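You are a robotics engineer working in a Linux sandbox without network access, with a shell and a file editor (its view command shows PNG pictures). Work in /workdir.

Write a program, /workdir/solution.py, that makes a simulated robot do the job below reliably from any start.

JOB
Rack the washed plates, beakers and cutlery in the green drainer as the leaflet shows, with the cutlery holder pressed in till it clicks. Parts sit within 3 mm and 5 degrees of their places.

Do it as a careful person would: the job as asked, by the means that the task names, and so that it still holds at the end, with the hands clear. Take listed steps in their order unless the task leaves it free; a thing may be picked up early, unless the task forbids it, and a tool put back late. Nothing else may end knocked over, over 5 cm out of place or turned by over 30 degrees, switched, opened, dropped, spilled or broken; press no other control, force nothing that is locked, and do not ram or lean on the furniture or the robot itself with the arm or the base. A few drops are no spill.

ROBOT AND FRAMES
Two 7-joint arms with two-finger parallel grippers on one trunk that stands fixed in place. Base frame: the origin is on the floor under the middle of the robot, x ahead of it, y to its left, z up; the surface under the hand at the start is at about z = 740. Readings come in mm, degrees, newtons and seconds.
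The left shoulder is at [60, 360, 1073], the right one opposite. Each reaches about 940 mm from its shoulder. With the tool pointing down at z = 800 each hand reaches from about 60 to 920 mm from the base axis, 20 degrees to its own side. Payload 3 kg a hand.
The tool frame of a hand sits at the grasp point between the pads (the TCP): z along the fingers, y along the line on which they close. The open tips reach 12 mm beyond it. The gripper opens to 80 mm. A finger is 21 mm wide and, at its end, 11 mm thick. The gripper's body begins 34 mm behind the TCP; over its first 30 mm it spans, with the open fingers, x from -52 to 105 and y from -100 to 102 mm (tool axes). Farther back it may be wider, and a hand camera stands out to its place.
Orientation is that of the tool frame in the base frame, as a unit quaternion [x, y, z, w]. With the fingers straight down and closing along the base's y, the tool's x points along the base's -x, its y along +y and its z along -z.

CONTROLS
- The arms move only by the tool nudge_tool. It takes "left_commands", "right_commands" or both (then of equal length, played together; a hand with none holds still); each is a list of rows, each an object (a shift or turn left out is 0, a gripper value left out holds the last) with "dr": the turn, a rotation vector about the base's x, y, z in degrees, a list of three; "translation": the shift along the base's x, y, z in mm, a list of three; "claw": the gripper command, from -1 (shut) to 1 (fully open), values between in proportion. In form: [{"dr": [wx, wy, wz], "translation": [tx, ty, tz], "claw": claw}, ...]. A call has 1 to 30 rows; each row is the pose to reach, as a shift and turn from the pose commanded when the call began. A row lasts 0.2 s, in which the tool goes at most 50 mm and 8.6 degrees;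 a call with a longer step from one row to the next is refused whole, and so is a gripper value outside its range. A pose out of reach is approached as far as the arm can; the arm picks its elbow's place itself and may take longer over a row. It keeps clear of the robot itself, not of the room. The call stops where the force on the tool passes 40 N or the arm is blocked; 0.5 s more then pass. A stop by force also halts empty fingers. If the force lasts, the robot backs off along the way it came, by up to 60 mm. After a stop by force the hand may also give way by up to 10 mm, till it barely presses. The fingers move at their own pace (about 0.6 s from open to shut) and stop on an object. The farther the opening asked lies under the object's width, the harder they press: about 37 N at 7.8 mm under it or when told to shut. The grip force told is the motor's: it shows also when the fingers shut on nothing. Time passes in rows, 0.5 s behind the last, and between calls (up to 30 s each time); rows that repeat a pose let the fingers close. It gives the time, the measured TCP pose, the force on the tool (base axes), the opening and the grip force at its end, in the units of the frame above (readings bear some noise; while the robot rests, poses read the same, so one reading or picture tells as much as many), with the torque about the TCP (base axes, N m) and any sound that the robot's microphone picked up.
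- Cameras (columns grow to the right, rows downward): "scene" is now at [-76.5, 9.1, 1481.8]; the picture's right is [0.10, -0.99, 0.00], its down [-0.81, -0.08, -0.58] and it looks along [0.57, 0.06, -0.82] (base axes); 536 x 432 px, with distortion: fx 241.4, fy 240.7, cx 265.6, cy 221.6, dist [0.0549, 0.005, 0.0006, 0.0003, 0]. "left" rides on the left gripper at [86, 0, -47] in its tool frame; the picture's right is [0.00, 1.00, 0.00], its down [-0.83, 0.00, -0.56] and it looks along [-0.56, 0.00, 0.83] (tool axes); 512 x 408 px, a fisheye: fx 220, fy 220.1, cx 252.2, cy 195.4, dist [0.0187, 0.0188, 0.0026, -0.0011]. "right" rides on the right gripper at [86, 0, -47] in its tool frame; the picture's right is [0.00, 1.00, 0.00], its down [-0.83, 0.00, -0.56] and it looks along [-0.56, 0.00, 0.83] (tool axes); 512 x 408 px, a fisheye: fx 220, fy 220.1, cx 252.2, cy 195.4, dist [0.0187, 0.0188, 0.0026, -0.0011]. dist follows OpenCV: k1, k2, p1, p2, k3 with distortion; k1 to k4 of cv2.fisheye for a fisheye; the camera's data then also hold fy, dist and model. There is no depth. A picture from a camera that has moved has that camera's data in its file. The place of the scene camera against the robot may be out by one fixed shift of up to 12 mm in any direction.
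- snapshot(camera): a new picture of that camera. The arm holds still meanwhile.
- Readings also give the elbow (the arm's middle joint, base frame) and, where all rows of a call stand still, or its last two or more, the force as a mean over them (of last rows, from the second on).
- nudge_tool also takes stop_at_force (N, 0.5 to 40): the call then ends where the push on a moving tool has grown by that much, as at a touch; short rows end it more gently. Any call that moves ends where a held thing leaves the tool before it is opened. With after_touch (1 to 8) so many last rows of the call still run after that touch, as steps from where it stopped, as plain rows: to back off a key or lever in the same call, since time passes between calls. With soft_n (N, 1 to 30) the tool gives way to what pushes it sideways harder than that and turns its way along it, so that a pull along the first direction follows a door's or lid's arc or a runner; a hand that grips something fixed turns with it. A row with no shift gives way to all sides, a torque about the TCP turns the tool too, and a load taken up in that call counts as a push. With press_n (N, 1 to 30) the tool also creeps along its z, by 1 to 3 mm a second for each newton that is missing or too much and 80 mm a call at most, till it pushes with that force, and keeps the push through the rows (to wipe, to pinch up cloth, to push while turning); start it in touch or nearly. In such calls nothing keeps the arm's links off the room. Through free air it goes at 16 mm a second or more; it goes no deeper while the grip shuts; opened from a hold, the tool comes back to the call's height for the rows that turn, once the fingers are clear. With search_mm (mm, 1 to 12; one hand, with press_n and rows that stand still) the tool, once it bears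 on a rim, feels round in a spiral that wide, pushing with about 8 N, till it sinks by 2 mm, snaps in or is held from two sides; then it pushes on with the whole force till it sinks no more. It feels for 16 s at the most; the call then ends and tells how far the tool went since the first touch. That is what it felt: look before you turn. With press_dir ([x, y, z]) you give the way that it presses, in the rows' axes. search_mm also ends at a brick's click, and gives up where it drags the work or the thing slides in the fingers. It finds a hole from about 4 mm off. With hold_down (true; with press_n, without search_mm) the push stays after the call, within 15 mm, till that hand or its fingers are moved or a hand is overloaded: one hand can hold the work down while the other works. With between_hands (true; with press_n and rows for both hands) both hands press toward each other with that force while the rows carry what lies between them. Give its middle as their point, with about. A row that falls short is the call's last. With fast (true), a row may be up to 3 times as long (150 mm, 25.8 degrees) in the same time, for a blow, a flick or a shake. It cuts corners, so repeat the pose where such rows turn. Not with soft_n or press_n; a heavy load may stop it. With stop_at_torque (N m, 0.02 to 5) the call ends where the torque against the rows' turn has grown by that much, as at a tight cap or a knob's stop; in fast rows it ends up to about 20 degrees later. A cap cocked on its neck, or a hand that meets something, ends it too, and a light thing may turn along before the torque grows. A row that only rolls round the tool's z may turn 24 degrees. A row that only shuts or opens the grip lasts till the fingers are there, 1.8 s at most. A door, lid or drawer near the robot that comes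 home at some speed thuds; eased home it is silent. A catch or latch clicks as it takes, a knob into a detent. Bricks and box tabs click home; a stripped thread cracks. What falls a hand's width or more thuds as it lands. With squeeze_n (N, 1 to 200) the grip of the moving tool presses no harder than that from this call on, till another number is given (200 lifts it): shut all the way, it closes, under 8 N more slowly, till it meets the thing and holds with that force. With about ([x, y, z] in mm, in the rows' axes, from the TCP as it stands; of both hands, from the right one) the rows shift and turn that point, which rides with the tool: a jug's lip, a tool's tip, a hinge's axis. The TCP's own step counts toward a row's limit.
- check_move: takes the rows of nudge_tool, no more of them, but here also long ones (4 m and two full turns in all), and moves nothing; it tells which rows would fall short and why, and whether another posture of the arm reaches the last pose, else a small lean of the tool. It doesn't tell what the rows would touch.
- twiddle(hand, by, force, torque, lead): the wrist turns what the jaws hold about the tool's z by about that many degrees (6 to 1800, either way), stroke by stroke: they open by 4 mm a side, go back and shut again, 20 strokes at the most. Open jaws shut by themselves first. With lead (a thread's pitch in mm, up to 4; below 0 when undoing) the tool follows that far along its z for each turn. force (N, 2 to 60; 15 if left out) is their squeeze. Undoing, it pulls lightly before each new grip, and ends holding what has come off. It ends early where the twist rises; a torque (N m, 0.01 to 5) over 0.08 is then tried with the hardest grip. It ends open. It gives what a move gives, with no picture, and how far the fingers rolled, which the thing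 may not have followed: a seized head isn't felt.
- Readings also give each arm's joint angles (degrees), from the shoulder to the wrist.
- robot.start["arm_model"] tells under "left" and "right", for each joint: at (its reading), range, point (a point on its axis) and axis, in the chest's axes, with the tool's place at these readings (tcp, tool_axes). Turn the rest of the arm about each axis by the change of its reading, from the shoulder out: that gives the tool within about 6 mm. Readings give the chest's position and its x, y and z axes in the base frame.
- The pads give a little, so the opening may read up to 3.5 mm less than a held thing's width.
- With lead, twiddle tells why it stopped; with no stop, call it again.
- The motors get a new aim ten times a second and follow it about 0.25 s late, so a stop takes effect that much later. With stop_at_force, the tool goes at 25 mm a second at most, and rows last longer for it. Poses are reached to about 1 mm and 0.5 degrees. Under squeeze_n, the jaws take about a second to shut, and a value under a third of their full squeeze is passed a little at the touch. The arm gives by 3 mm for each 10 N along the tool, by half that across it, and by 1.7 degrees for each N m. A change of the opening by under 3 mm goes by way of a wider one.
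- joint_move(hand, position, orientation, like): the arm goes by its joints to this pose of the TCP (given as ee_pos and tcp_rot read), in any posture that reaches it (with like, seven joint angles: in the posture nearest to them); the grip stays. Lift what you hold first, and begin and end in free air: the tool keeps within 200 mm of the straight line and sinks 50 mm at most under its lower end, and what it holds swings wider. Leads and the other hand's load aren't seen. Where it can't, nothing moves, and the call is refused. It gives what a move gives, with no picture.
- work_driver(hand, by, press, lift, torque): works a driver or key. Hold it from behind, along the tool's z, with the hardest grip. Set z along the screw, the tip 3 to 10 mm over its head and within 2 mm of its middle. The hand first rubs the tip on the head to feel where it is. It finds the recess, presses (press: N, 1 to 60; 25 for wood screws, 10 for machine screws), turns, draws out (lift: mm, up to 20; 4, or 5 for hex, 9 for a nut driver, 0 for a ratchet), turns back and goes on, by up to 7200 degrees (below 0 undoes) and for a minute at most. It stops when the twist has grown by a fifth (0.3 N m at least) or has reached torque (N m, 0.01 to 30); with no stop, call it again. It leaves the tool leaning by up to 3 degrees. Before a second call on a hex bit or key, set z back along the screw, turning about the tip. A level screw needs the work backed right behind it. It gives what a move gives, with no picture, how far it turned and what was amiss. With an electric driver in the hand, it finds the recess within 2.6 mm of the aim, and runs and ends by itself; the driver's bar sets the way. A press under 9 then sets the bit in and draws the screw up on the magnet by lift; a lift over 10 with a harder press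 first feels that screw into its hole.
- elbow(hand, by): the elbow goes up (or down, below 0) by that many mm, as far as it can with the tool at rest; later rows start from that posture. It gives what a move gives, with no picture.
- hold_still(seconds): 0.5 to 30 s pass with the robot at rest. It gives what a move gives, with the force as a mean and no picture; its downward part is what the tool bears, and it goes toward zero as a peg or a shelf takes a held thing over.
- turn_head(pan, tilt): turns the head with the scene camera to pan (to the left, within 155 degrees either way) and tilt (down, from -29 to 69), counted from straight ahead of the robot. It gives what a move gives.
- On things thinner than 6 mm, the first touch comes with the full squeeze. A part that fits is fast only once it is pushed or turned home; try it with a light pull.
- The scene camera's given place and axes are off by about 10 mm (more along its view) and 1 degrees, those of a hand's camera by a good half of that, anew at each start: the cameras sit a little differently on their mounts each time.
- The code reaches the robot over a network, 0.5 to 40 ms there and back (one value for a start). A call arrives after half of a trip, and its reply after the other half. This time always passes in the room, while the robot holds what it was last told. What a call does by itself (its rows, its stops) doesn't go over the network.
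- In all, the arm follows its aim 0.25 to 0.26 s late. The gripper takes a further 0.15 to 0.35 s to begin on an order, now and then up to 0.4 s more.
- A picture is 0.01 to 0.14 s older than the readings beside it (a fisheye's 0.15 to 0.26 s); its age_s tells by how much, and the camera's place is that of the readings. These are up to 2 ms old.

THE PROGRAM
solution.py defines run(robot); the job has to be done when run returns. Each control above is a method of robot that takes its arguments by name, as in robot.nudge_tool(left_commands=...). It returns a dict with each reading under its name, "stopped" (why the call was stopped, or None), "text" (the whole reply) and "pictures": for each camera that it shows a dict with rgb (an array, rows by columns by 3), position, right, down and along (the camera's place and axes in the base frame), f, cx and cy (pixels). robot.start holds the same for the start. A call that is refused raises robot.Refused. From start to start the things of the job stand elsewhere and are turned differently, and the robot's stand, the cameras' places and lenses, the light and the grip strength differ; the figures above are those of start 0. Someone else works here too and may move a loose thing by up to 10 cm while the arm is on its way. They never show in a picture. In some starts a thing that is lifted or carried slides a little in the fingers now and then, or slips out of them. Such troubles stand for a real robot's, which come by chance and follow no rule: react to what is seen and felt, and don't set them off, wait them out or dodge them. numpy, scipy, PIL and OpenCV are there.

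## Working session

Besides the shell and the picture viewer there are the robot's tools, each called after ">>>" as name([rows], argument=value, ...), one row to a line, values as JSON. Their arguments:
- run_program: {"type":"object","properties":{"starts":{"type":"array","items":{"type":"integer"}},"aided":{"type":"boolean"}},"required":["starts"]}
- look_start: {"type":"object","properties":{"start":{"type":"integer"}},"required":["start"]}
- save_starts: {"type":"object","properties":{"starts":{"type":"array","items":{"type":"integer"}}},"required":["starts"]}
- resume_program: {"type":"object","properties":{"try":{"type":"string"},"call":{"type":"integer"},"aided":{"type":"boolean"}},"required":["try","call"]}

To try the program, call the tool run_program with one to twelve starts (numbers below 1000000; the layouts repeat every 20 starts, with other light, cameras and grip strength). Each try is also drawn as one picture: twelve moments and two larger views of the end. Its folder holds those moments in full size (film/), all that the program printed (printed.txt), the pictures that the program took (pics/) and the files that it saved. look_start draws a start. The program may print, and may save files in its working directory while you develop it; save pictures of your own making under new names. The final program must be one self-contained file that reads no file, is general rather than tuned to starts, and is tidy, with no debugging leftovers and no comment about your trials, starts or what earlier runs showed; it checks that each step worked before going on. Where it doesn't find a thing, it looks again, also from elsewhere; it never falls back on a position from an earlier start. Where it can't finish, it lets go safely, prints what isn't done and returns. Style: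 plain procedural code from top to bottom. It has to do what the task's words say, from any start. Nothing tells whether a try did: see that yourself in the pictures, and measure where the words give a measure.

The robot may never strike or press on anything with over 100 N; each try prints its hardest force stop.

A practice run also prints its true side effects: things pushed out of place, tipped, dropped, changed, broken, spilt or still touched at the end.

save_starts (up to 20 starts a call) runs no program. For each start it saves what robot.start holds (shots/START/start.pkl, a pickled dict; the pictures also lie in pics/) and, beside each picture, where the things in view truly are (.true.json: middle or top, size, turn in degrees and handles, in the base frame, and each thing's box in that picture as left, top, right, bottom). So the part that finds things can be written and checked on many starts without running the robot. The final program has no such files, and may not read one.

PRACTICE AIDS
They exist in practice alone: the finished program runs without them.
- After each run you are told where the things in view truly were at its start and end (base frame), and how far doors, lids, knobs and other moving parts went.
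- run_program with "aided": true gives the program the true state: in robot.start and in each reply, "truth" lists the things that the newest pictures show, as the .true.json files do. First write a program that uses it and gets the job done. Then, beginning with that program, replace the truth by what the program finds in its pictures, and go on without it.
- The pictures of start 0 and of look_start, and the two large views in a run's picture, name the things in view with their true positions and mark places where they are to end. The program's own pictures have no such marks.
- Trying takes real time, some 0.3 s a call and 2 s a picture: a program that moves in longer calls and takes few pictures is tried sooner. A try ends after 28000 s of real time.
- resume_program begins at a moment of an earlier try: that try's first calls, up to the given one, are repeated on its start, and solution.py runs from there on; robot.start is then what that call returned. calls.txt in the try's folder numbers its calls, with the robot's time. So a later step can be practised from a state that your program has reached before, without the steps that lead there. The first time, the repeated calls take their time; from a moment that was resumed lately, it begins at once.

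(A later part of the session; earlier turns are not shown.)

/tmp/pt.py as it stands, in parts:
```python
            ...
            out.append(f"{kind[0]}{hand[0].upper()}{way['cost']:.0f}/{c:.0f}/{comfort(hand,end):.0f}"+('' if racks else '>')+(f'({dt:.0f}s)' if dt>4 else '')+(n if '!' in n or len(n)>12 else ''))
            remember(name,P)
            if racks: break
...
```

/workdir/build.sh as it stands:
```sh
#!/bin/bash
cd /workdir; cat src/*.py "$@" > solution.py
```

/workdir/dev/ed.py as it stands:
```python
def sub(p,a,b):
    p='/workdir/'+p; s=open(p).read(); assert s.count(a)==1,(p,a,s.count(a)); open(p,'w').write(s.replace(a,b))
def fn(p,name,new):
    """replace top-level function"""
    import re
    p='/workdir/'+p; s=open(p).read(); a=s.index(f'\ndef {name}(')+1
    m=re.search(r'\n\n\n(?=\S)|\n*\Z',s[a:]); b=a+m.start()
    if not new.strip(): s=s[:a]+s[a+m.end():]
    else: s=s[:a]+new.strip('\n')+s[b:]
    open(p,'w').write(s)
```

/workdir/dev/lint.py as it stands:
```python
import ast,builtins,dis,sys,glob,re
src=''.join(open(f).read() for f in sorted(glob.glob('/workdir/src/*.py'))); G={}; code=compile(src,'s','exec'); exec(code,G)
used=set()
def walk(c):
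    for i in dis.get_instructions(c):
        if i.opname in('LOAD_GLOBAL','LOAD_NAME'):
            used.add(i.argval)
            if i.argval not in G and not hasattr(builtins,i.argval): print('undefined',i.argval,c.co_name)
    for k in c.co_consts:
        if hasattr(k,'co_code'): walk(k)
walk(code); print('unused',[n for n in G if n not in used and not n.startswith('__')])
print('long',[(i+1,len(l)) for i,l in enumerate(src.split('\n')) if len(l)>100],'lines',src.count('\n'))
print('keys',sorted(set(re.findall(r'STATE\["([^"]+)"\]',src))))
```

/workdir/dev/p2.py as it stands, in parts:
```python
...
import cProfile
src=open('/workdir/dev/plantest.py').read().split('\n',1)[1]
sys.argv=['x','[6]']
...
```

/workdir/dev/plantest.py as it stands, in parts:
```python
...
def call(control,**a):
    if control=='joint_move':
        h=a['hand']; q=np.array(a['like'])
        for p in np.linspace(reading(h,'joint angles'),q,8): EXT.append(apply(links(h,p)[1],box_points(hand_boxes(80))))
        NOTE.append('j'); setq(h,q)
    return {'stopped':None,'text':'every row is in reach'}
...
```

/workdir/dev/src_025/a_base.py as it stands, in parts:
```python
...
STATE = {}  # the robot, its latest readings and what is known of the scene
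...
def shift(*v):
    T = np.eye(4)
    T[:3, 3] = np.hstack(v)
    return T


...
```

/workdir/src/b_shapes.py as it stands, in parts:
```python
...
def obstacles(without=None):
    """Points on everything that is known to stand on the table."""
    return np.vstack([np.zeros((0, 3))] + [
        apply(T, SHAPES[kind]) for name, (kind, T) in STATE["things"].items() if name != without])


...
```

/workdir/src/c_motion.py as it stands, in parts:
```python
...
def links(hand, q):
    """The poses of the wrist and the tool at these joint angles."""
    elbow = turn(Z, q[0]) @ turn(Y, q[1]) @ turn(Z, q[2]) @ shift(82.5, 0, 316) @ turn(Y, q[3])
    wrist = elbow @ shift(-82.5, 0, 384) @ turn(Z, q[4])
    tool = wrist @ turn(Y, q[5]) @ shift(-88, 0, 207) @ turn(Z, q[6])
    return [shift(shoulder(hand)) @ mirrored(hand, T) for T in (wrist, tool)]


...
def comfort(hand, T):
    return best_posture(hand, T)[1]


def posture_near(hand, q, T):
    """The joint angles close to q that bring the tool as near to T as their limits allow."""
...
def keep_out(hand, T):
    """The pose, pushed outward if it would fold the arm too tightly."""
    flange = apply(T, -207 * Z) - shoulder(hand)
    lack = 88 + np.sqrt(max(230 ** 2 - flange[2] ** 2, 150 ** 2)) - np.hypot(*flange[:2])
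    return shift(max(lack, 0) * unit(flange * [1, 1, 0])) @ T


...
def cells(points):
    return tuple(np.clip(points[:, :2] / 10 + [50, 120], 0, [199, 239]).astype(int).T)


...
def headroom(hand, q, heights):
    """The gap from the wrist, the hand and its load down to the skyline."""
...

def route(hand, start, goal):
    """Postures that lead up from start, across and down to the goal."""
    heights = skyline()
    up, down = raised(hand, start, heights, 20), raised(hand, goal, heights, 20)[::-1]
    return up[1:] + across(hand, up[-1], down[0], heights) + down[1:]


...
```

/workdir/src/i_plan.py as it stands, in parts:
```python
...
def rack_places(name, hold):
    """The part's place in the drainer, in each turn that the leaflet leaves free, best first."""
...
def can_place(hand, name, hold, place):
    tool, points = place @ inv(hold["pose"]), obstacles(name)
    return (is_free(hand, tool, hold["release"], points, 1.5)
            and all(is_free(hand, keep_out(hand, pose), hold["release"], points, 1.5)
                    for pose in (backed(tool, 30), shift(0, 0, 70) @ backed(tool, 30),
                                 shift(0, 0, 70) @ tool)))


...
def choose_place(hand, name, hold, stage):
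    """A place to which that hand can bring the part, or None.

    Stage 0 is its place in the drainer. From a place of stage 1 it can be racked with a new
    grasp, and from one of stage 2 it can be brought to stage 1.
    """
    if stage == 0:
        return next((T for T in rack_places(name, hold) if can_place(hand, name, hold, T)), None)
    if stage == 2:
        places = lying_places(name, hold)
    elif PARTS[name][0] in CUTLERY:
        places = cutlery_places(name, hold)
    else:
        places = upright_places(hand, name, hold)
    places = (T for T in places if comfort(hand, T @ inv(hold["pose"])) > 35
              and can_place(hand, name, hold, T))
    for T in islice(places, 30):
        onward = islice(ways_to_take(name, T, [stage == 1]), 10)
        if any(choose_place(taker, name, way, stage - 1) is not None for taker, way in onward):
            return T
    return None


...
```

```bash
cd /workdir && cat > /tmp/e.py <<'E'
exec(open('/workdir/dev/ed.py').read())
P='src/c_motion.py'
fn(P,'skyline','''
def skyline(reach):
    """A map of how high things stand, or may stand, within reach of each place."""
    heights, points = np.full((200, 240), STATE["drainer"][2, 3] + 85, np.float32), obstacles()
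    np.maximum.at(heights, cells(points), points[:, 2])
    return cv2.dilate(heights, cv2.getStructuringElement(cv2.MORPH_ELLIPSE, (reach // 5 + 1,) * 2))
''')
fn(P,'raised','''
def raised(hand, q, gap):
    """Postures that take the tool straight up from q, till it has that gap over all near it."""
    ladder, heights = [q], skyline(50)
    while (lack := gap - headroom(hand, ladder[-1], heights)) > 0 and len(ladder) < 6:
        T = shift(0, 0, min(lack + 10, 140)) @ links(hand, ladder[-1])[1]
        ladder.append(posture_near(hand, ladder[-1], keep_out(hand, T)))
    return ladder
''')
fn(P,'across','''
def across(hand, start, goal, depth=4):
    """Postures after start that lead to the goal in short, straight steps over the skyline."""
    direct, heights = np.linspace(start, goal, 32), skyline(30)
    gaps = [headroom(hand, q, heights) for q in direct]
    if min(gaps) > 10 or depth == 0:
        return list(np.linspace(start, goal, int(np.abs(goal - start)[:6].max() / 65) + 2)[1:])
    via = raised(hand, direct[np.argmin(gaps)], 50)[-1]
    return across(hand, start, via, depth - 1) + across(hand, via, goal, depth - 1)
''')
fn(P,'route','''
def route(hand, start, goal):
    """Postures that lead up from start, across and down to the goal."""
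    up, down = raised(hand, start, 20), raised(hand, goal, 20)[::-1]
    return up[1:] + across(hand, up[-1], down[0]) + down[1:]
''')
sub('dev/plantest.py','''        NOTE.append('j'); setq''','''        NOTE.append('j'); setq''')
sub('dev/plantest.py','''rng=np''','''_across=across
def across(hand,a,b,depth=4):
    if depth==0:
        H=skyline(30); g=min(headroom(hand,q,H) for q in np.linspace(a,b,12))
        if g<10: NOTE.append(f'!G{g:.0f}')
    return _across(hand,a,b,depth)
rng=np''')
E
python /tmp/e.py; (python dev/plantest.py "range(0,10)" > /tmp/p1.txt 2>&1 & python dev/plantest.py "range(10,20)" > /tmp/p2.txt 2>&1; wait); cat /tmp/p1.txt /tmp/p2.txt
```

```text
0 pL0/27/141 pL0/147/146 pL0/146/147 pL0/124/149 bR0/32/149jjjj!5|jjjj bR0/146/148 bR0/147/24 hR0/119/125 sR0/70/147 sR0/37/146jjjjjj|jjjjjjjjj lR0/18/148jjjjjj|jjjjjjj [ 227. -722.  804.] [ 709.  722. 1382.]
1 pL0/139/146 pL0/94/147 pL0/146/150 pL0/148/144 bR0/105/15 bR0/150/148 bR0/66/15 hR0/128/149 sR0/142/140 sR0/108/142 lR0/52/148 [ 253. -722.  804.] [ 831.  722. 1379.]
2 pL0/92/146 pL0/145/147 pL0/146/149 pL0/142/148 bR48/147/115 bR0/149/148 bR0/143/148 hR0/150/147 sR0/119/140 sR0/72/145 lR0/17/148 [ 239. -722.  788.] [ 774.  782. 1381.]
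3 pL0/85/146 pL0/145/147 pL0/146/149 pL0/130/148 bR0/149/15 bR0/148/148 bR0/123/15 hR0/148/147 sR0/119/140 sR0/72/145 lR0/17/148 [ 253. -722.  804.] [ 793.  759. 1381.]
4 pL0/87/147 pL0/147/146 pL0/145/149 pL0/119/147 bR0/125/149 bR0/37/147 bR0/149/15 hR0/148/149 sR0/115/140 sR0/63/145 lR10/28/146 [ 222. -722.  804.] [ 770.  750. 1381.]
5 pL0/123/146 pL0/145/148 pL0/146/146 pL0/76/149 bR73/141/78>(10s) bR57/148/85>(8s) bR0/127/24 bR0/145/149 bR0/146/24jj|jjj!3!3 hR0/148/121 sR0/126/141 sR0/74/143 lR0/32/144 [ 216. -726.  752.] [ 842.  722. 1380.]
6 pL0/82/146 pL0/144/147 pL0/146/149 pL0/147/148 bR52/59/143 bR57/55/139>(10s) bR0/88/148 bR0/135/148 hR0/149/147 sR0/119/140 sR0/72/145 lR0/17/148 [ 245. -725.  752.] [ 862.  819. 1381.]
7 pL0/141/145 pL0/136/150 pL0/145/144 pL0/139/147 bR0/146/149 bR0/129/148 bR0/149/24 hR0/125/148 sR0/139/144 sR0/119/144 lR0/74/141 [ 253. -729.  804.] [ 807.  722. 1381.]
8 pL0/50/89 pL0/146/105 pL0/146/123 pL0/121/143 bR0/149/6 bR0/149/149 bR0/89/148 hR0/149/149 sR0/87/133 sR0/67/146 lR0/11/145 [ 201. -722.  804.] [ 721.  858. 1379.]
9 pL0/134/146 pL0/141/147 pL0/146/147 pL0/147/147 bR0/149/24 bR0/118/149 bR0/122/147 hR0/147/141 sR0/143/143 sR0/108/142 lR0/57/146 [ 253. -722.  804.] [ 825.  722. 1382.]
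10 pL0/7/112 pL0/146/131 pL0/145/148 pL0/126/150 bR0/15/148 bR0/137/150 bR0/148/24 hR0/148/149 sR0/75/146 sR0/29/147jjjjjj|jjjjjjjjj lR16/28/141jjjj!9|jjjj [ 225. -722.  804.] [ 731.  739. 1375.]
11 pL0/107/146 pL0/146/147 pL0/143/150 pL0/147/144 bR0/128/150 bR0/131/148 bR0/146/15 hR0/144/149 sR0/142/140 sR0/108/142 lR0/52/148 [ 253. -722.  804.] [ 810.  722. 1381.]
12 pL0/125/145 pL0/85/147 pL0/147/150 pL0/146/147 bR0/79/15 bR0/146/147 bR0/105/15 hR0/149/147 sR0/138/107 sR0/112/142 lR0/52/147 [ 253. -722.  804.] [ 841.  764. 1380.]
13 pL0/117/145 pL0/97/147 pL0/147/150 pL0/146/147 bR0/148/15 bR0/148/147 bR0/118/148 hR50/6/139> hR0/91/147 sR0/138/107 sR0/112/142 lR0/52/147 [ 253. -722.  788.] [ 783.  804. 1381.]
14 pL0/91/146 pL0/146/147 pL0/146/149 pL0/133/148 bR0/148/15 bR0/147/148 bR0/146/148 hR0/148/147 sR0/119/140 sR0/72/145 lR0/17/148 [ 253. -722.  804.] [ 777.  788. 1380.]
15 pL0/82/147 pL0/148/146 pL0/146/149 pL0/143/147 bR0/147/15 bR0/142/147 bR0/149/15 hR0/149/149 sR0/115/140 sR0/63/145 lR10/28/146 [ 233. -722.  804.] [ 764.  722. 1380.]
16 pL0/138/145 pL0/128/150 pL0/146/144 pL0/143/147 bR0/137/24 bR0/147/148 bR0/115/137 hR0/147/132 sR0/139/144 sR0/119/144 lR0/74/141 [ 253. -723.  804.] [ 832.  722. 1381.]
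17 pL0/121/146 pL0/148/147 pL0/147/150 pL0/146/144 bL0/3/148 bR0/149/148 bR53/73/78>(8s) bR52/109/123>(8s) bR0/90/15 hR41/75/149> hR0/127/149 sR0/142/140 sR0/108/142 lR0/52/148 [ 179. -722.  772.] [ 852.  722. 1381.]
18 pL0/92/146 pL0/146/147 pL0/147/149 pL0/130/148 bR0/147/149 bR0/148/148 bR57/93/67>(10s) bR0/114/15 hR0/150/147 sR0/119/140 sR0/72/145 lR0/17/148 [ 253. -722.  752.] [ 834.  722. 1381.]
19 pL0/18/141 pL0/147/146 pL0/146/147 pL0/89/149 bR0/108/15 bR47/89/123>(9s) bR0/147/148 bL0/149/24 hR0/101/125 sR0/70/147 sR0/37/146jjjjjj|jjjjjjjjj lR0/18/148jjjjjj|jjjjjjj [ 183. -722.  766.] [ 825.  760. 1367.]
```

```bash
cd /workdir && cat > /tmp/e.py <<'E'
exec(open('/workdir/dev/ed.py').read())
P='src/i_plan.py'
sub(P,'''        return next((T for T in rack_places(name, hold) if can_place(hand, name, hold, T)), None)
''','''        return next((T for least, T in product((40, 0), rack_places(name, hold))
                     if comfort(hand, T @ inv(hold["pose"])) > least
                     and can_place(hand, name, hold, T)), None)
''')
E
python /tmp/e.py; sed -e "s/^            remember(name,P)/            print(name,T[:3,3].round(),best_posture(hand,tool)[0].round(),best_posture(hand,end)[0].round(),np.vstack(EXT).max(0).round()); remember(name,P)/" dev/plantest.py > /tmp/pt.py; python /tmp/pt.py "[8,0]" | cut -c1-200
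```

```text
first lime plate [315. 395. 763.] [-15.  12.   2. 164.  25.  13. -78.] [ 24. -11.  -2. 158. -25.  43.  42.] [ 471.  722. 1339.]
blue plate [511. 660. 763.] [-41.  36.   1. 116.  14.  35. -45.] [ 27.  -8.  -0. 155. -23.  44.  45.] [ 617.  858. 1348.]
second lime plate [536. 429. 763.] [-19.  29.   3. 130.  15.  27. -45.] [ 32.  -6.  -0. 152. -22.  46.  48.] [ 624.  858. 1363.]
pink plate [315. 575. 763.] [-50.  18.   3. 152.  14.  19. -69.] [ 44.  -3.  -8. 148. -21.  47.  51.] [ 624.  858. 1379.]
yellow beaker [ 512. -117.  791.] [ 27.  20.   1. 135.  -1.  26. -39.] [ 48.  28.  -2. 116.   2.  36. -45.] [ 645.  858. 1379.]
purple beaker [ 618. -115.  781.] [ 25.  33.  -2. 114.   2.  34. -36.] [ 53.  22.  -1. 126.   1.  32. -39.] [ 723.  858. 1379.]
orange beaker [ 444. -276.  791.] [ 16.   7.  -3. 157.   1.  16. -42.] [ 60.  17.  -2. 135.   1.  28. -33.] [ 723.  858. 1379.]
cutlery holder [ 587. -344.  778.] [  1.  24.   0. 131.  -0.  25.   6.] [  47.   16.   -1.  139.    1.   26. -135.] [ 723.  858. 1379.]
far spoon [390. -80. 760.] [  12.   19.   16.  150.   95.   20. -156.] [ 50.  36.   3. 100. -30.  90. -24.] [ 723.  858. 1379.]
near spoon [333. -80. 760.] [  42.   15.   -8.  157.  109.   26. -162.] [ 57.  29.   3. 112. -25.  87. -18.] [ 723.  858. 1379.]
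ladle [270. -80. 771.] [  25.    9.    8.  167.  118.   25. -174.] [ 58.  28.  -3. 109. -26.  89. -24.] [ 723.  858. 1379.]
8 pL0/45/89 pL0/148/105 pL0/145/123 pL0/119/143 bR0/149/147 bR0/147/149 bR0/89/148 hR0/149/149 sR0/87/133 sR0/67/146 lR0/11/145 [ 200. -722.  804.] [ 723.  858. 1379.]
first lime plate [315. 295. 763.] [  5.  12.   3. 164.  31.  12. -75.] [ 47.  -3. -12. 148. -21.  47.  51.] [ 501.  722. 1339.]
blue plate [561. 502. 763.] [-24.  34.   2. 120.  13.  33. -48.] [-46.   1.  85. 144. -20.  49.  54.] [ 661.  722. 1364.]
second lime plate [495. 295. 763.] [  2.  26.   0. 136.  19.  26. -54.] [ 57.   3. -15. 140. -16.  50.  54.] [ 661.  722. 1368.]
pink plate [322. 549. 763.] [-48.  17.   5. 155.  17.  17. -66.] [ 42.   7.   3. 135. -16.  52.  57.] [ 661.  747. 1381.]
yellow beaker [ 358. -415.  787.] [ 35.  -1. -47. 167.  39.  22.  39.] [ 38.  20.   1. 130.  -0.  30. -51.] [ 661.  747. 1381.]
purple beaker [ 615. -359.  781.] [  1.  26.  -1. 126.   1.  28. -39.] [ 42.  13.   2. 141.  -1.  26. -45.] [ 705.  747. 1381.]
orange beaker [ 581. -156.  791.] [ 22.  25.  -0. 125.   0.  30. -36.] [ 51.   7.   0. 150.  -0.  22. -39.] [ 705.  747. 1381.]
cutlery holder [ 465. -240.  788.] [ 18.  11.  -1. 152.   1.  17. -75.] [  37.    8.   -1.  151.    0.   21. -144.] [ 705.  747. 1381.]
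far spoon [ 390. -180.  760.] [ -13.   17.   24.  156.   80.   21. -159.] [ 43.  26.   3. 118. -35.  80. -24.] [ 705.  747. 1381.]
near spoon [ 333. -180.  760.] [  36.   13.  -21.  163.   96.   31. -168.] [ 49.  19.   4. 130. -30.  79. -18.] [ 709.  747. 1381.]
ladle [ 270. -180.  771.] [-62.  31.  22. 168. -97.  -9. -36.] [ 50.  17.  -2. 127. -32.  81. -24.] [ 709.  747. 1381.]
0 pL0/40/141 pL0/147/146 pL0/147/147 pL0/102/149 bR0/29/149 bR0/149/148 bR0/149/128 hR0/119/125 sR0/70/147 sR0/37/146jjjjjj|jjjjjjjjj lR0/18/148jjjjjj|jjjjjjj [ 207. -722.  804.] [ 709.  747. 1381.]
```

```bash
cd /workdir && python - <<'E'
import cv2,numpy as np
ims=[cv2.resize(cv2.imread(f'shots/{s}/pics/000_scene.png'),(335,270),interpolation=cv2.INTER_AREA) for s in range(20)]
cv2.imwrite('dev/v/s.png',np.vstack([np.hstack(ims[i:i+5]) for i in range(0,20,5)]))
E
```

```text
(no output)
```

View /workdir/dev/v/s.png

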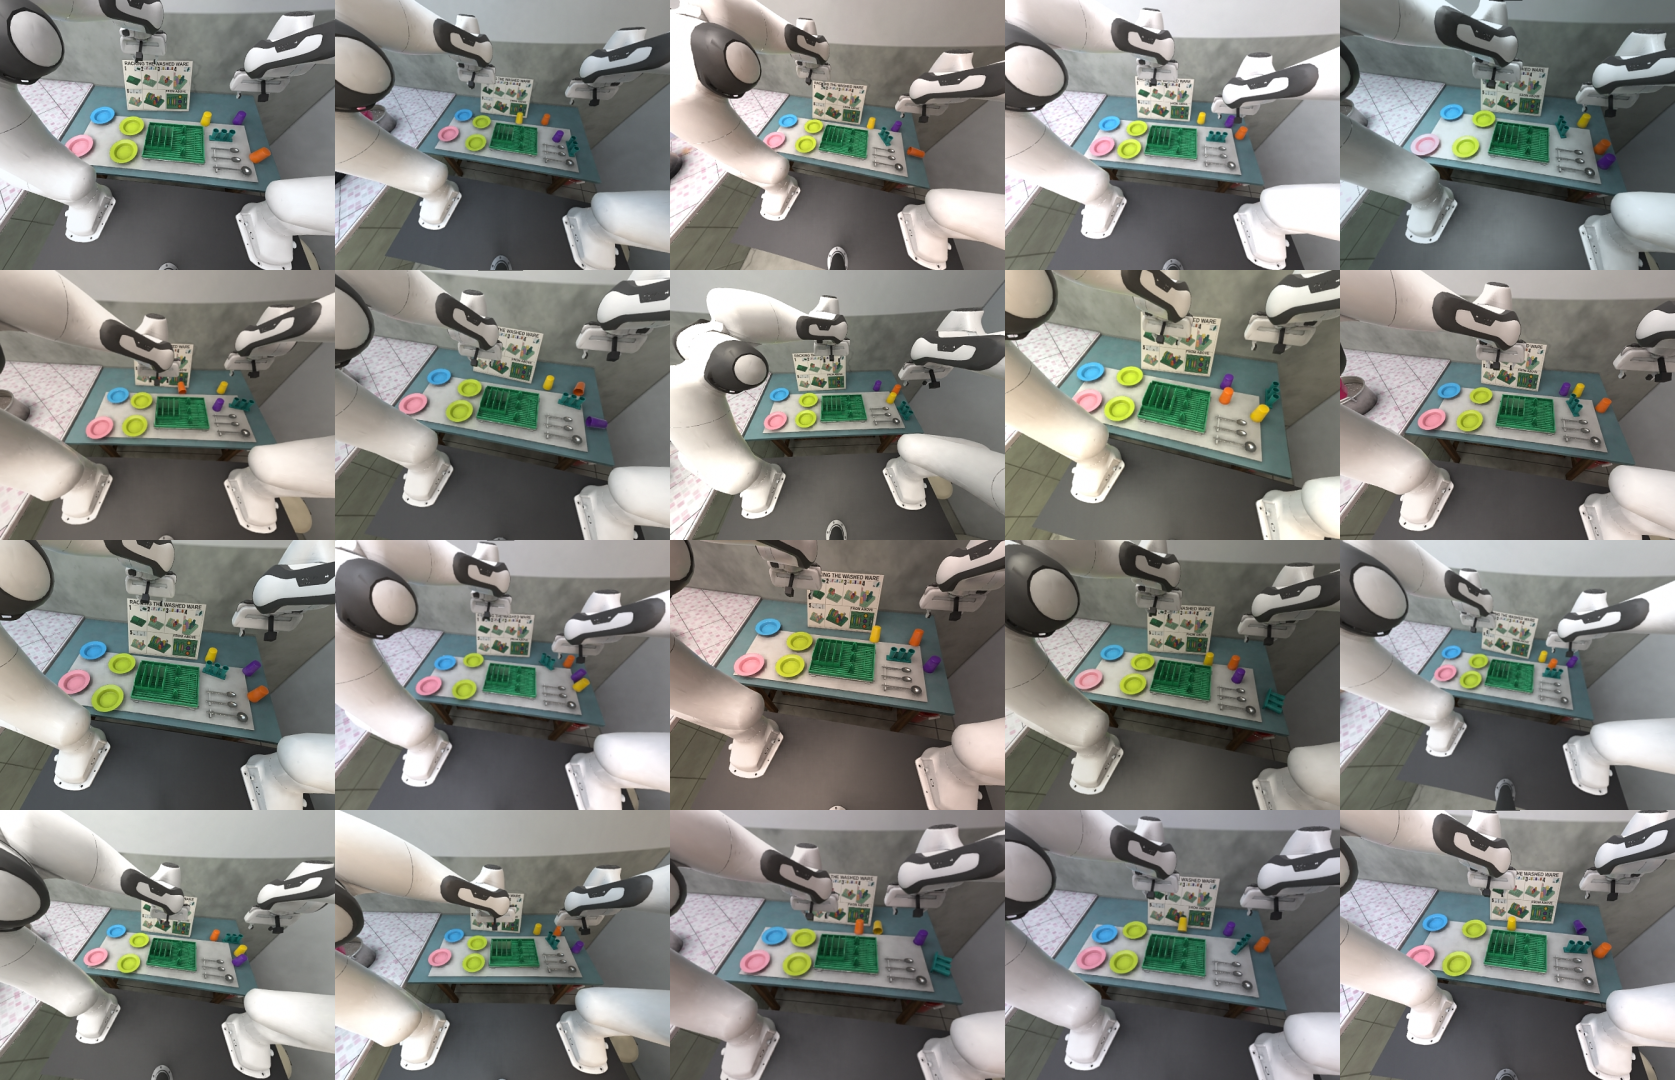

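```bash
cd /workdir && ./build.sh dev/hook.py && python dev/lint.py
```

```text
unused ['acos', 'atan2', 'cos', 'hypot', 'sin', 'near_to', 'run']
long [(112, 102), (155, 103), (244, 101), (897, 102), (1142, 101), (1148, 101), (1171, 101), (1275, 104), (1440, 101), (1451, 103), (1524, 102)] lines 1841
keys ['drainer', 'failed grasps', 'gains', 'held', 'last seen', 'mounts', 'racked', 'readings', 'robot', 'things', 'tries', 'trouble']
```

>>> run_program(starts=[140,146,148,150,158,159,153,157], aided=true)

```text
start 140: the program ran to its end; ended at 938 s after 639 calls; force stops 0; side effects: none; picture: runs/030_start140/film.png
truly, at the start (base frame, mm): small plate middle [315.0, 295.0, 763.0], turned -90.0 degrees; small plate middle [561.0, 502.0, 763.0], turned 109.0 degrees; small plate middle [495.0, 295.0, 763.0], turned -90.0 degrees; small plate middle [322.0, 549.0, 763.0], turned -2.0 degrees; beaker middle [358.0, -415.0, 787.0], turned 136.0 degrees; beaker middle [615.0, -359.0, 781.0], turned 126.0 degrees; beaker middle [581.0, -156.0, 791.0], turned 21.0 degrees; rice spoon middle [390.0, -255.0, 755.0], turned 27.0 degrees; rice spoon middle [333.0, -255.0, 755.0], turned 27.0 degrees; small ladle middle [270.0, -273.0, 761.0], turned 101.0 degrees; cutlery holder middle [465.0, -240.0, 788.0], turned -179.0 degrees; dish drainer middle [405.0, 25.0, 794.0], turned -90.0 degrees; long draining board middle [405.0, 90.0, 754.0], turned -90.0 degrees; drainer leaflet middle [761.0, 166.0, 873.0], turned -86.0 degrees
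truly, at the end (base frame, mm): small plate middle [405.0, 93.0, 846.0], turned -7.0 degrees; small plate middle [405.0, 127.0, 846.0], turned 172.0 degrees; small plate middle [405.0, 161.0, 845.0], turned -5.0 degrees; small plate middle [405.0, 59.0, 846.0], turned 2.0 degrees; beaker middle [332.0, -24.0, 811.0], turned -48.0 degrees; beaker middle [407.0, -24.0, 811.0], turned 146.0 degrees; beaker middle [481.0, -24.0, 811.0], turned 56.0 degrees; rice spoon middle [361.0, -124.0, 850.0], turned -91.0 degrees; rice spoon middle [450.0, -124.0, 850.0], turned -87.0 degrees; small ladle middle [269.0, -274.0, 761.0], turned 103.0 degrees; cutlery holder middle [406.0, -108.0, 808.0], turned 90.0 degrees
real 1472 racked 10

start 146: the program ran to its end; ended at 763 s after 526 calls; force stops 0; side effects: none; picture: runs/030_start146/film.png
truly, at the start (base frame, mm): small plate middle [365.0, 345.0, 763.0], turned -90.0 degrees; small plate middle [599.0, 573.0, 763.0], turned 9.0 degrees; small plate middle [545.0, 345.0, 763.0], turned -90.0 degrees; small plate middle [360.0, 621.0, 763.0], turned 73.0 degrees; beaker middle [686.0, -333.0, 766.0], turned -177.0 degrees; beaker middle [443.0, -399.0, 766.0], turned 21.0 degrees; beaker middle [685.0, -141.0, 781.0], turned 144.0 degrees; rice spoon middle [440.0, -205.0, 755.0], turned 26.0 degrees; rice spoon middle [383.0, -205.0, 755.0], turned 26.0 degrees; small ladle middle [320.0, -223.0, 761.0], turned 100.0 degrees; cutlery holder middle [554.0, -270.0, 788.0], turned 170.0 degrees; drainer leaflet middle [805.0, 167.0, 873.0], turned -96.0 degrees; dish drainer middle [455.0, 75.0, 794.0], turned -90.0 degrees; long draining board middle [455.0, 140.0, 754.0], turned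 -90.0 degrees
truly, at the end (base frame, mm): small plate middle [455.0, 143.0, 846.0], turned -100.0 degrees; small plate middle [455.0, 177.0, 846.0], turned 0.0 degrees; small plate middle [455.0, 211.0, 844.0], turned -174.0 degrees; small plate middle [455.0, 109.0, 844.0], turned 6.0 degrees; beaker middle [383.0, 26.0, 811.0], turned 80.0 degrees; beaker middle [455.0, 26.0, 811.0], turned 91.0 degrees; beaker middle [528.0, 25.0, 811.0], turned 169.0 degrees; rice spoon middle [411.0, -74.0, 850.0], turned -92.0 degrees; rice spoon middle [499.0, -74.0, 850.0], turned -87.0 degrees; small ladle middle [454.0, -84.0, 866.0], turned -91.0 degrees; cutlery holder middle [455.0, -58.0, 808.0], turned 90.0 degrees
real 1259 racked 11

start 148: the program ran to its end; ended at 1015 s after 723 calls; force stops 1, the hardest at 40 N; side effects: none; picture: runs/030_start148/film.png
truly, at the start (base frame, mm): small plate middle [315.0, 395.0, 763.0], turned -90.0 degrees; small plate middle [511.0, 660.0, 763.0], turned 104.0 degrees; small plate middle [536.0, 429.0, 763.0], turned 94.0 degrees; small plate middle [315.0, 575.0, 763.0], turned -90.0 degrees; beaker middle [512.0, -117.0, 791.0], turned 82.0 degrees; beaker middle [618.0, -115.0, 781.0], turned 4.0 degrees; beaker middle [444.0, -276.0, 791.0], turned 89.0 degrees; rice spoon middle [390.0, -155.0, 755.0], turned 26.0 degrees; rice spoon middle [333.0, -155.0, 755.0], turned 26.0 degrees; small ladle middle [270.0, -173.0, 761.0], turned 100.0 degrees; cutlery holder middle [587.0, -344.0, 778.0], turned 86.0 degrees; drainer leaflet middle [748.0, 198.0, 873.0], turned -85.0 degrees; dish drainer middle [405.0, 125.0, 794.0], turned -90.0 degrees; long draining board middle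 [405.0, 190.0, 754.0], turned -90.0 degrees
truly, at the end (base frame, mm): small plate middle [405.0, 193.0, 846.0], turned -176.0 degrees; small plate middle [405.0, 227.0, 846.0], turned 117.0 degrees; small plate middle [405.0, 261.0, 845.0], turned 177.0 degrees; small plate middle [405.0, 159.0, 846.0], turned 4.0 degrees; beaker middle [332.0, 75.0, 811.0], turned 101.0 degrees; beaker middle [407.0, 76.0, 811.0], turned 19.0 degrees; beaker middle [480.0, 76.0, 811.0], turned 125.0 degrees; rice spoon middle [359.0, -24.0, 850.0], turned -102.0 degrees; rice spoon middle [450.0, -23.0, 850.0], turned -86.0 degrees; small ladle middle [406.0, -33.0, 866.0], turned -89.0 degrees; cutlery holder middle [406.0, -7.0, 808.0], turned 90.0 degrees
real 1600 racked 11

start 150: the program ran to its end; ended at 591 s after 416 calls; force stops 0; side effects: none; picture: runs/030_start150/film.png
truly, at the start (base frame, mm): small plate middle [272.0, 347.0, 763.0], turned 16.0 degrees; small plate middle [567.0, 541.0, 763.0], turned 166.0 degrees; small plate middle [495.0, 345.0, 763.0], turned -90.0 degrees; small plate middle [338.0, 545.0, 763.0], turned -166.0 degrees; beaker middle [399.0, -373.0, 786.0], turned -53.0 degrees; beaker middle [561.0, -369.0, 787.0], turned 169.0 degrees; beaker middle [629.0, -155.0, 781.0], turned -64.0 degrees; rice spoon middle [390.0, -205.0, 755.0], turned 27.0 degrees; rice spoon middle [333.0, -205.0, 755.0], turned 27.0 degrees; small ladle middle [270.0, -223.0, 761.0], turned 101.0 degrees; cutlery holder middle [517.0, -174.0, 788.0], turned -16.0 degrees; drainer leaflet middle [705.0, 133.0, 873.0], turned -88.0 degrees; long draining board middle [405.0, 140.0, 754.0], turned -90.0 degrees; dish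 drainer middle [405.0, 75.0, 794.0], turned -90.0 degrees
truly, at the end (base frame, mm): small plate middle [405.0, 143.0, 845.0], turned 174.0 degrees; small plate middle [405.0, 177.0, 844.0], turned 179.0 degrees; small plate middle [405.0, 211.0, 844.0], turned -6.0 degrees; small plate middle [405.0, 109.0, 844.0], turned -179.0 degrees; beaker middle [333.0, 26.0, 811.0], turned -40.0 degrees; beaker middle [406.0, 25.0, 811.0], turned 177.0 degrees; beaker middle [478.0, 25.0, 811.0], turned -36.0 degrees; rice spoon middle [390.0, -205.0, 755.0], turned 27.0 degrees; rice spoon middle [333.0, -205.0, 755.0], turned 27.0 degrees; small ladle middle [270.0, -223.0, 761.0], turned 100.0 degrees; cutlery holder middle [405.0, -58.0, 808.0], turned -90.0 degrees
real 972 racked 8

start 158: the program ran to its end; ended at 1162 s after 736 calls; force stops 7, the hardest at 63 N; side effects: none; picture: runs/030_start158/film.png
truly, at the start (base frame, mm): small plate middle [365.0, 345.0, 763.0], turned -90.0 degrees; small plate middle [545.0, 525.0, 763.0], turned -90.0 degrees; small plate middle [602.0, 353.0, 763.0], turned -91.0 degrees; small plate middle [365.0, 525.0, 763.0], turned -90.0 degrees; beaker middle [585.0, -403.0, 781.0], turned 131.0 degrees; beaker middle [686.0, -232.0, 781.0], turned 52.0 degrees; beaker middle [678.0, 58.0, 787.0], turned -106.0 degrees; rice spoon middle [440.0, -205.0, 755.0], turned 27.0 degrees; rice spoon middle [383.0, -205.0, 755.0], turned 27.0 degrees; small ladle middle [320.0, -223.0, 761.0], turned 101.0 degrees; cutlery holder middle [565.0, -288.0, 788.0], turned -130.0 degrees; long draining board middle [455.0, 140.0, 754.0], turned -90.0 degrees; dish drainer middle [455.0, 75.0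, 794.0], turned -90.0 degrees; drainer leaflet middle [793.0, 84.0, 873.0], turned -89.0 degrees
truly, at the end (base frame, mm): small plate middle [455.0, 143.0, 846.0], turned -10.0 degrees; small plate middle [455.0, 177.0, 846.0], turned -10.0 degrees; small plate middle [455.0, 211.0, 844.0], turned -6.0 degrees; small plate middle [455.0, 109.0, 846.0], turned 2.0 degrees; beaker middle [382.0, 25.0, 811.0], turned -168.0 degrees; beaker middle [457.0, 25.0, 811.0], turned 98.0 degrees; beaker middle [528.0, 26.0, 811.0], turned -116.0 degrees; rice spoon middle [411.0, -75.0, 850.0], turned -96.0 degrees; rice spoon middle [501.0, -74.0, 851.0], turned -87.0 degrees; small ladle middle [455.0, -85.0, 866.0], turned -91.0 degrees; cutlery holder middle [456.0, -58.0, 808.0], turned 90.0 degrees
real 1917 racked 11

start 159: the program ran to its end; ended at 1044 s after 647 calls; force stops 0; side effects: drain ladle is still touched; picture: runs/030_start159/film.png
truly, at the start (base frame, mm): small plate middle [270.0, 330.0, 763.0], turned -148.0 degrees; small plate middle [537.0, 562.0, 763.0], turned 114.0 degrees; small plate middle [523.0, 305.0, 763.0], turned -82.0 degrees; small plate middle [281.0, 539.0, 763.0], turned -95.0 degrees; beaker middle [465.0, -437.0, 781.0], turned -61.0 degrees; beaker middle [641.0, -342.0, 765.0], turned 120.0 degrees; beaker middle [583.0, 78.0, 791.0], turned -90.0 degrees; rice spoon middle [390.0, -255.0, 755.0], turned 26.0 degrees; rice spoon middle [333.0, -255.0, 755.0], turned 26.0 degrees; small ladle middle [270.0, -273.0, 761.0], turned 101.0 degrees; cutlery holder middle [461.0, -305.0, 788.0], turned 4.0 degrees; drainer leaflet middle [749.0, 27.0, 873.0], turned -87.0 degrees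; long draining board middle [405.0, 90.0, 754.0], turned -90.0 degrees; dish drainer middle [405.0, 25.0, 794.0], turned -90.0 degrees
truly, at the end (base frame, mm): small plate middle [405.0, 93.0, 844.0], turned -162.0 degrees; small plate middle [405.0, 127.0, 846.0], turned 170.0 degrees; small plate middle [405.0, 161.0, 846.0], turned -1.0 degrees; small plate middle [405.0, 59.0, 846.0], turned -4.0 degrees; beaker middle [332.0, -24.0, 811.0], turned 2.0 degrees; beaker middle [401.0, -24.0, 811.0], turned -141.0 degrees; beaker middle [477.0, -25.0, 811.0], turned -161.0 degrees; rice spoon middle [359.0, -123.0, 851.0], turned -90.0 degrees; rice spoon middle [447.0, -125.0, 850.0], turned -91.0 degrees; small ladle middle [469.0, -249.0, 1036.0], turned -26.0 degrees; cutlery holder middle [405.0, -108.0, 808.0], turned -90.0 degrees; dish drainer middle [405.0, 25.0, 794.0], turned -90.0 degrees
real 1683 racked 9

start 153: the program ran to its end; ended at 1294 s after 942 calls; force stops 0; side effects: none; picture: runs/030_start153/film.png
truly, at the start (base frame, mm): small plate middle [415.0, 345.0, 763.0], turned -90.0 degrees; small plate middle [641.0, 571.0, 763.0], turned -109.0 degrees; small plate middle [595.0, 345.0, 763.0], turned -90.0 degrees; small plate middle [401.0, 607.0, 763.0], turned 150.0 degrees; beaker middle [675.0, -220.0, 791.0], turned -142.0 degrees; beaker middle [572.0, -240.0, 791.0], turned 1.0 degrees; beaker middle [675.0, -68.0, 791.0], turned -113.0 degrees; rice spoon middle [490.0, -205.0, 755.0], turned 27.0 degrees; rice spoon middle [433.0, -205.0, 755.0], turned 27.0 degrees; small ladle middle [370.0, -223.0, 761.0], turned 101.0 degrees; cutlery holder middle [454.0, -417.0, 757.0],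 turned 69.0 degrees; drainer leaflet middle [843.0, 152.0, 873.0], turned -85.0 degrees; dish drainer middle [505.0, 75.0, 794.0], turned -90.0 degrees; long draining board middle [505.0, 140.0, 754.0], turned -90.0 degrees
truly, at the end (base frame, mm): small plate middle [505.0, 143.0, 845.0], turned 175.0 degrees; small plate middle [505.0, 177.0, 846.0], turned -130.0 degrees; small plate middle [505.0, 211.0, 844.0], turned -6.0 degrees; small plate middle [505.0, 109.0, 845.0], turned -179.0 degrees; beaker middle [433.0, 24.0, 811.0], turned -115.0 degrees; beaker middle [503.0, 25.0, 811.0], turned 13.0 degrees; beaker middle [579.0, 24.0, 811.0], turned -117.0 degrees; rice spoon middle [462.0, -74.0, 850.0], turned -89.0 degrees; rice spoon middle [550.0, -75.0, 850.0], turned -81.0 degrees; small ladle middle [506.0, -84.0, 866.0], turned -88.0 degrees; cutlery holder middle [504.0, -58.0, 808.0], turned 89.0 degrees
real 2039 racked 10

start 157: the program ran to its end; ended at 882 s after 611 calls; force stops 0; side effects: none; picture: runs/030_start157/film.png
truly, at the start (base frame, mm): small plate middle [403.0, 283.0, 763.0], turned -179.0 degrees; small plate middle [595.0, 475.0, 763.0], turned -90.0 degrees; small plate middle [595.0, 295.0, 763.0], turned -90.0 degrees; small plate middle [399.0, 510.0, 763.0], turned 25.0 degrees; beaker middle [705.0, -37.0, 787.0], turned -134.0 degrees; beaker middle [641.0, -386.0, 791.0], turned 22.0 degrees; beaker middle [733.0, -154.0, 766.0], turned -91.0 degrees; rice spoon middle [490.0, -255.0, 755.0], turned 26.0 degrees; rice spoon middle [433.0, -255.0, 755.0], turned 26.0 degrees; small ladle middle [370.0, -273.0, 761.0], turned 100.0 degrees; cutlery holder middle [484.0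, -465.0, 757.0], turned 68.0 degrees; dish drainer middle [505.0, 25.0, 794.0], turned -90.0 degrees; long draining board middle [505.0, 90.0, 754.0], turned -90.0 degrees; drainer leaflet middle [866.0, 95.0, 873.0], turned -93.0 degrees
truly, at the end (base frame, mm): small plate middle [505.0, 93.0, 846.0], turned 5.0 degrees; small plate middle [505.0, 127.0, 846.0], turned 4.0 degrees; small plate middle [505.0, 161.0, 846.0], turned -3.0 degrees; small plate middle [505.0, 59.0, 844.0], turned 3.0 degrees; beaker middle [430.0, -24.0, 811.0], turned -52.0 degrees; beaker middle [501.0, -25.0, 811.0], turned 70.0 degrees; beaker middle [578.0, -26.0, 811.0], turned -97.0 degrees; rice spoon middle [461.0, -123.0, 850.0], turned -96.0 degrees; rice spoon middle [548.0, -123.0, 850.0], turned -91.0 degrees; small ladle middle [504.0, -133.0, 866.0], turned -94.0 degrees; cutlery holder middle [506.0, -107.0, 808.0], turned 90.0 degrees
real 1378 racked 11
```

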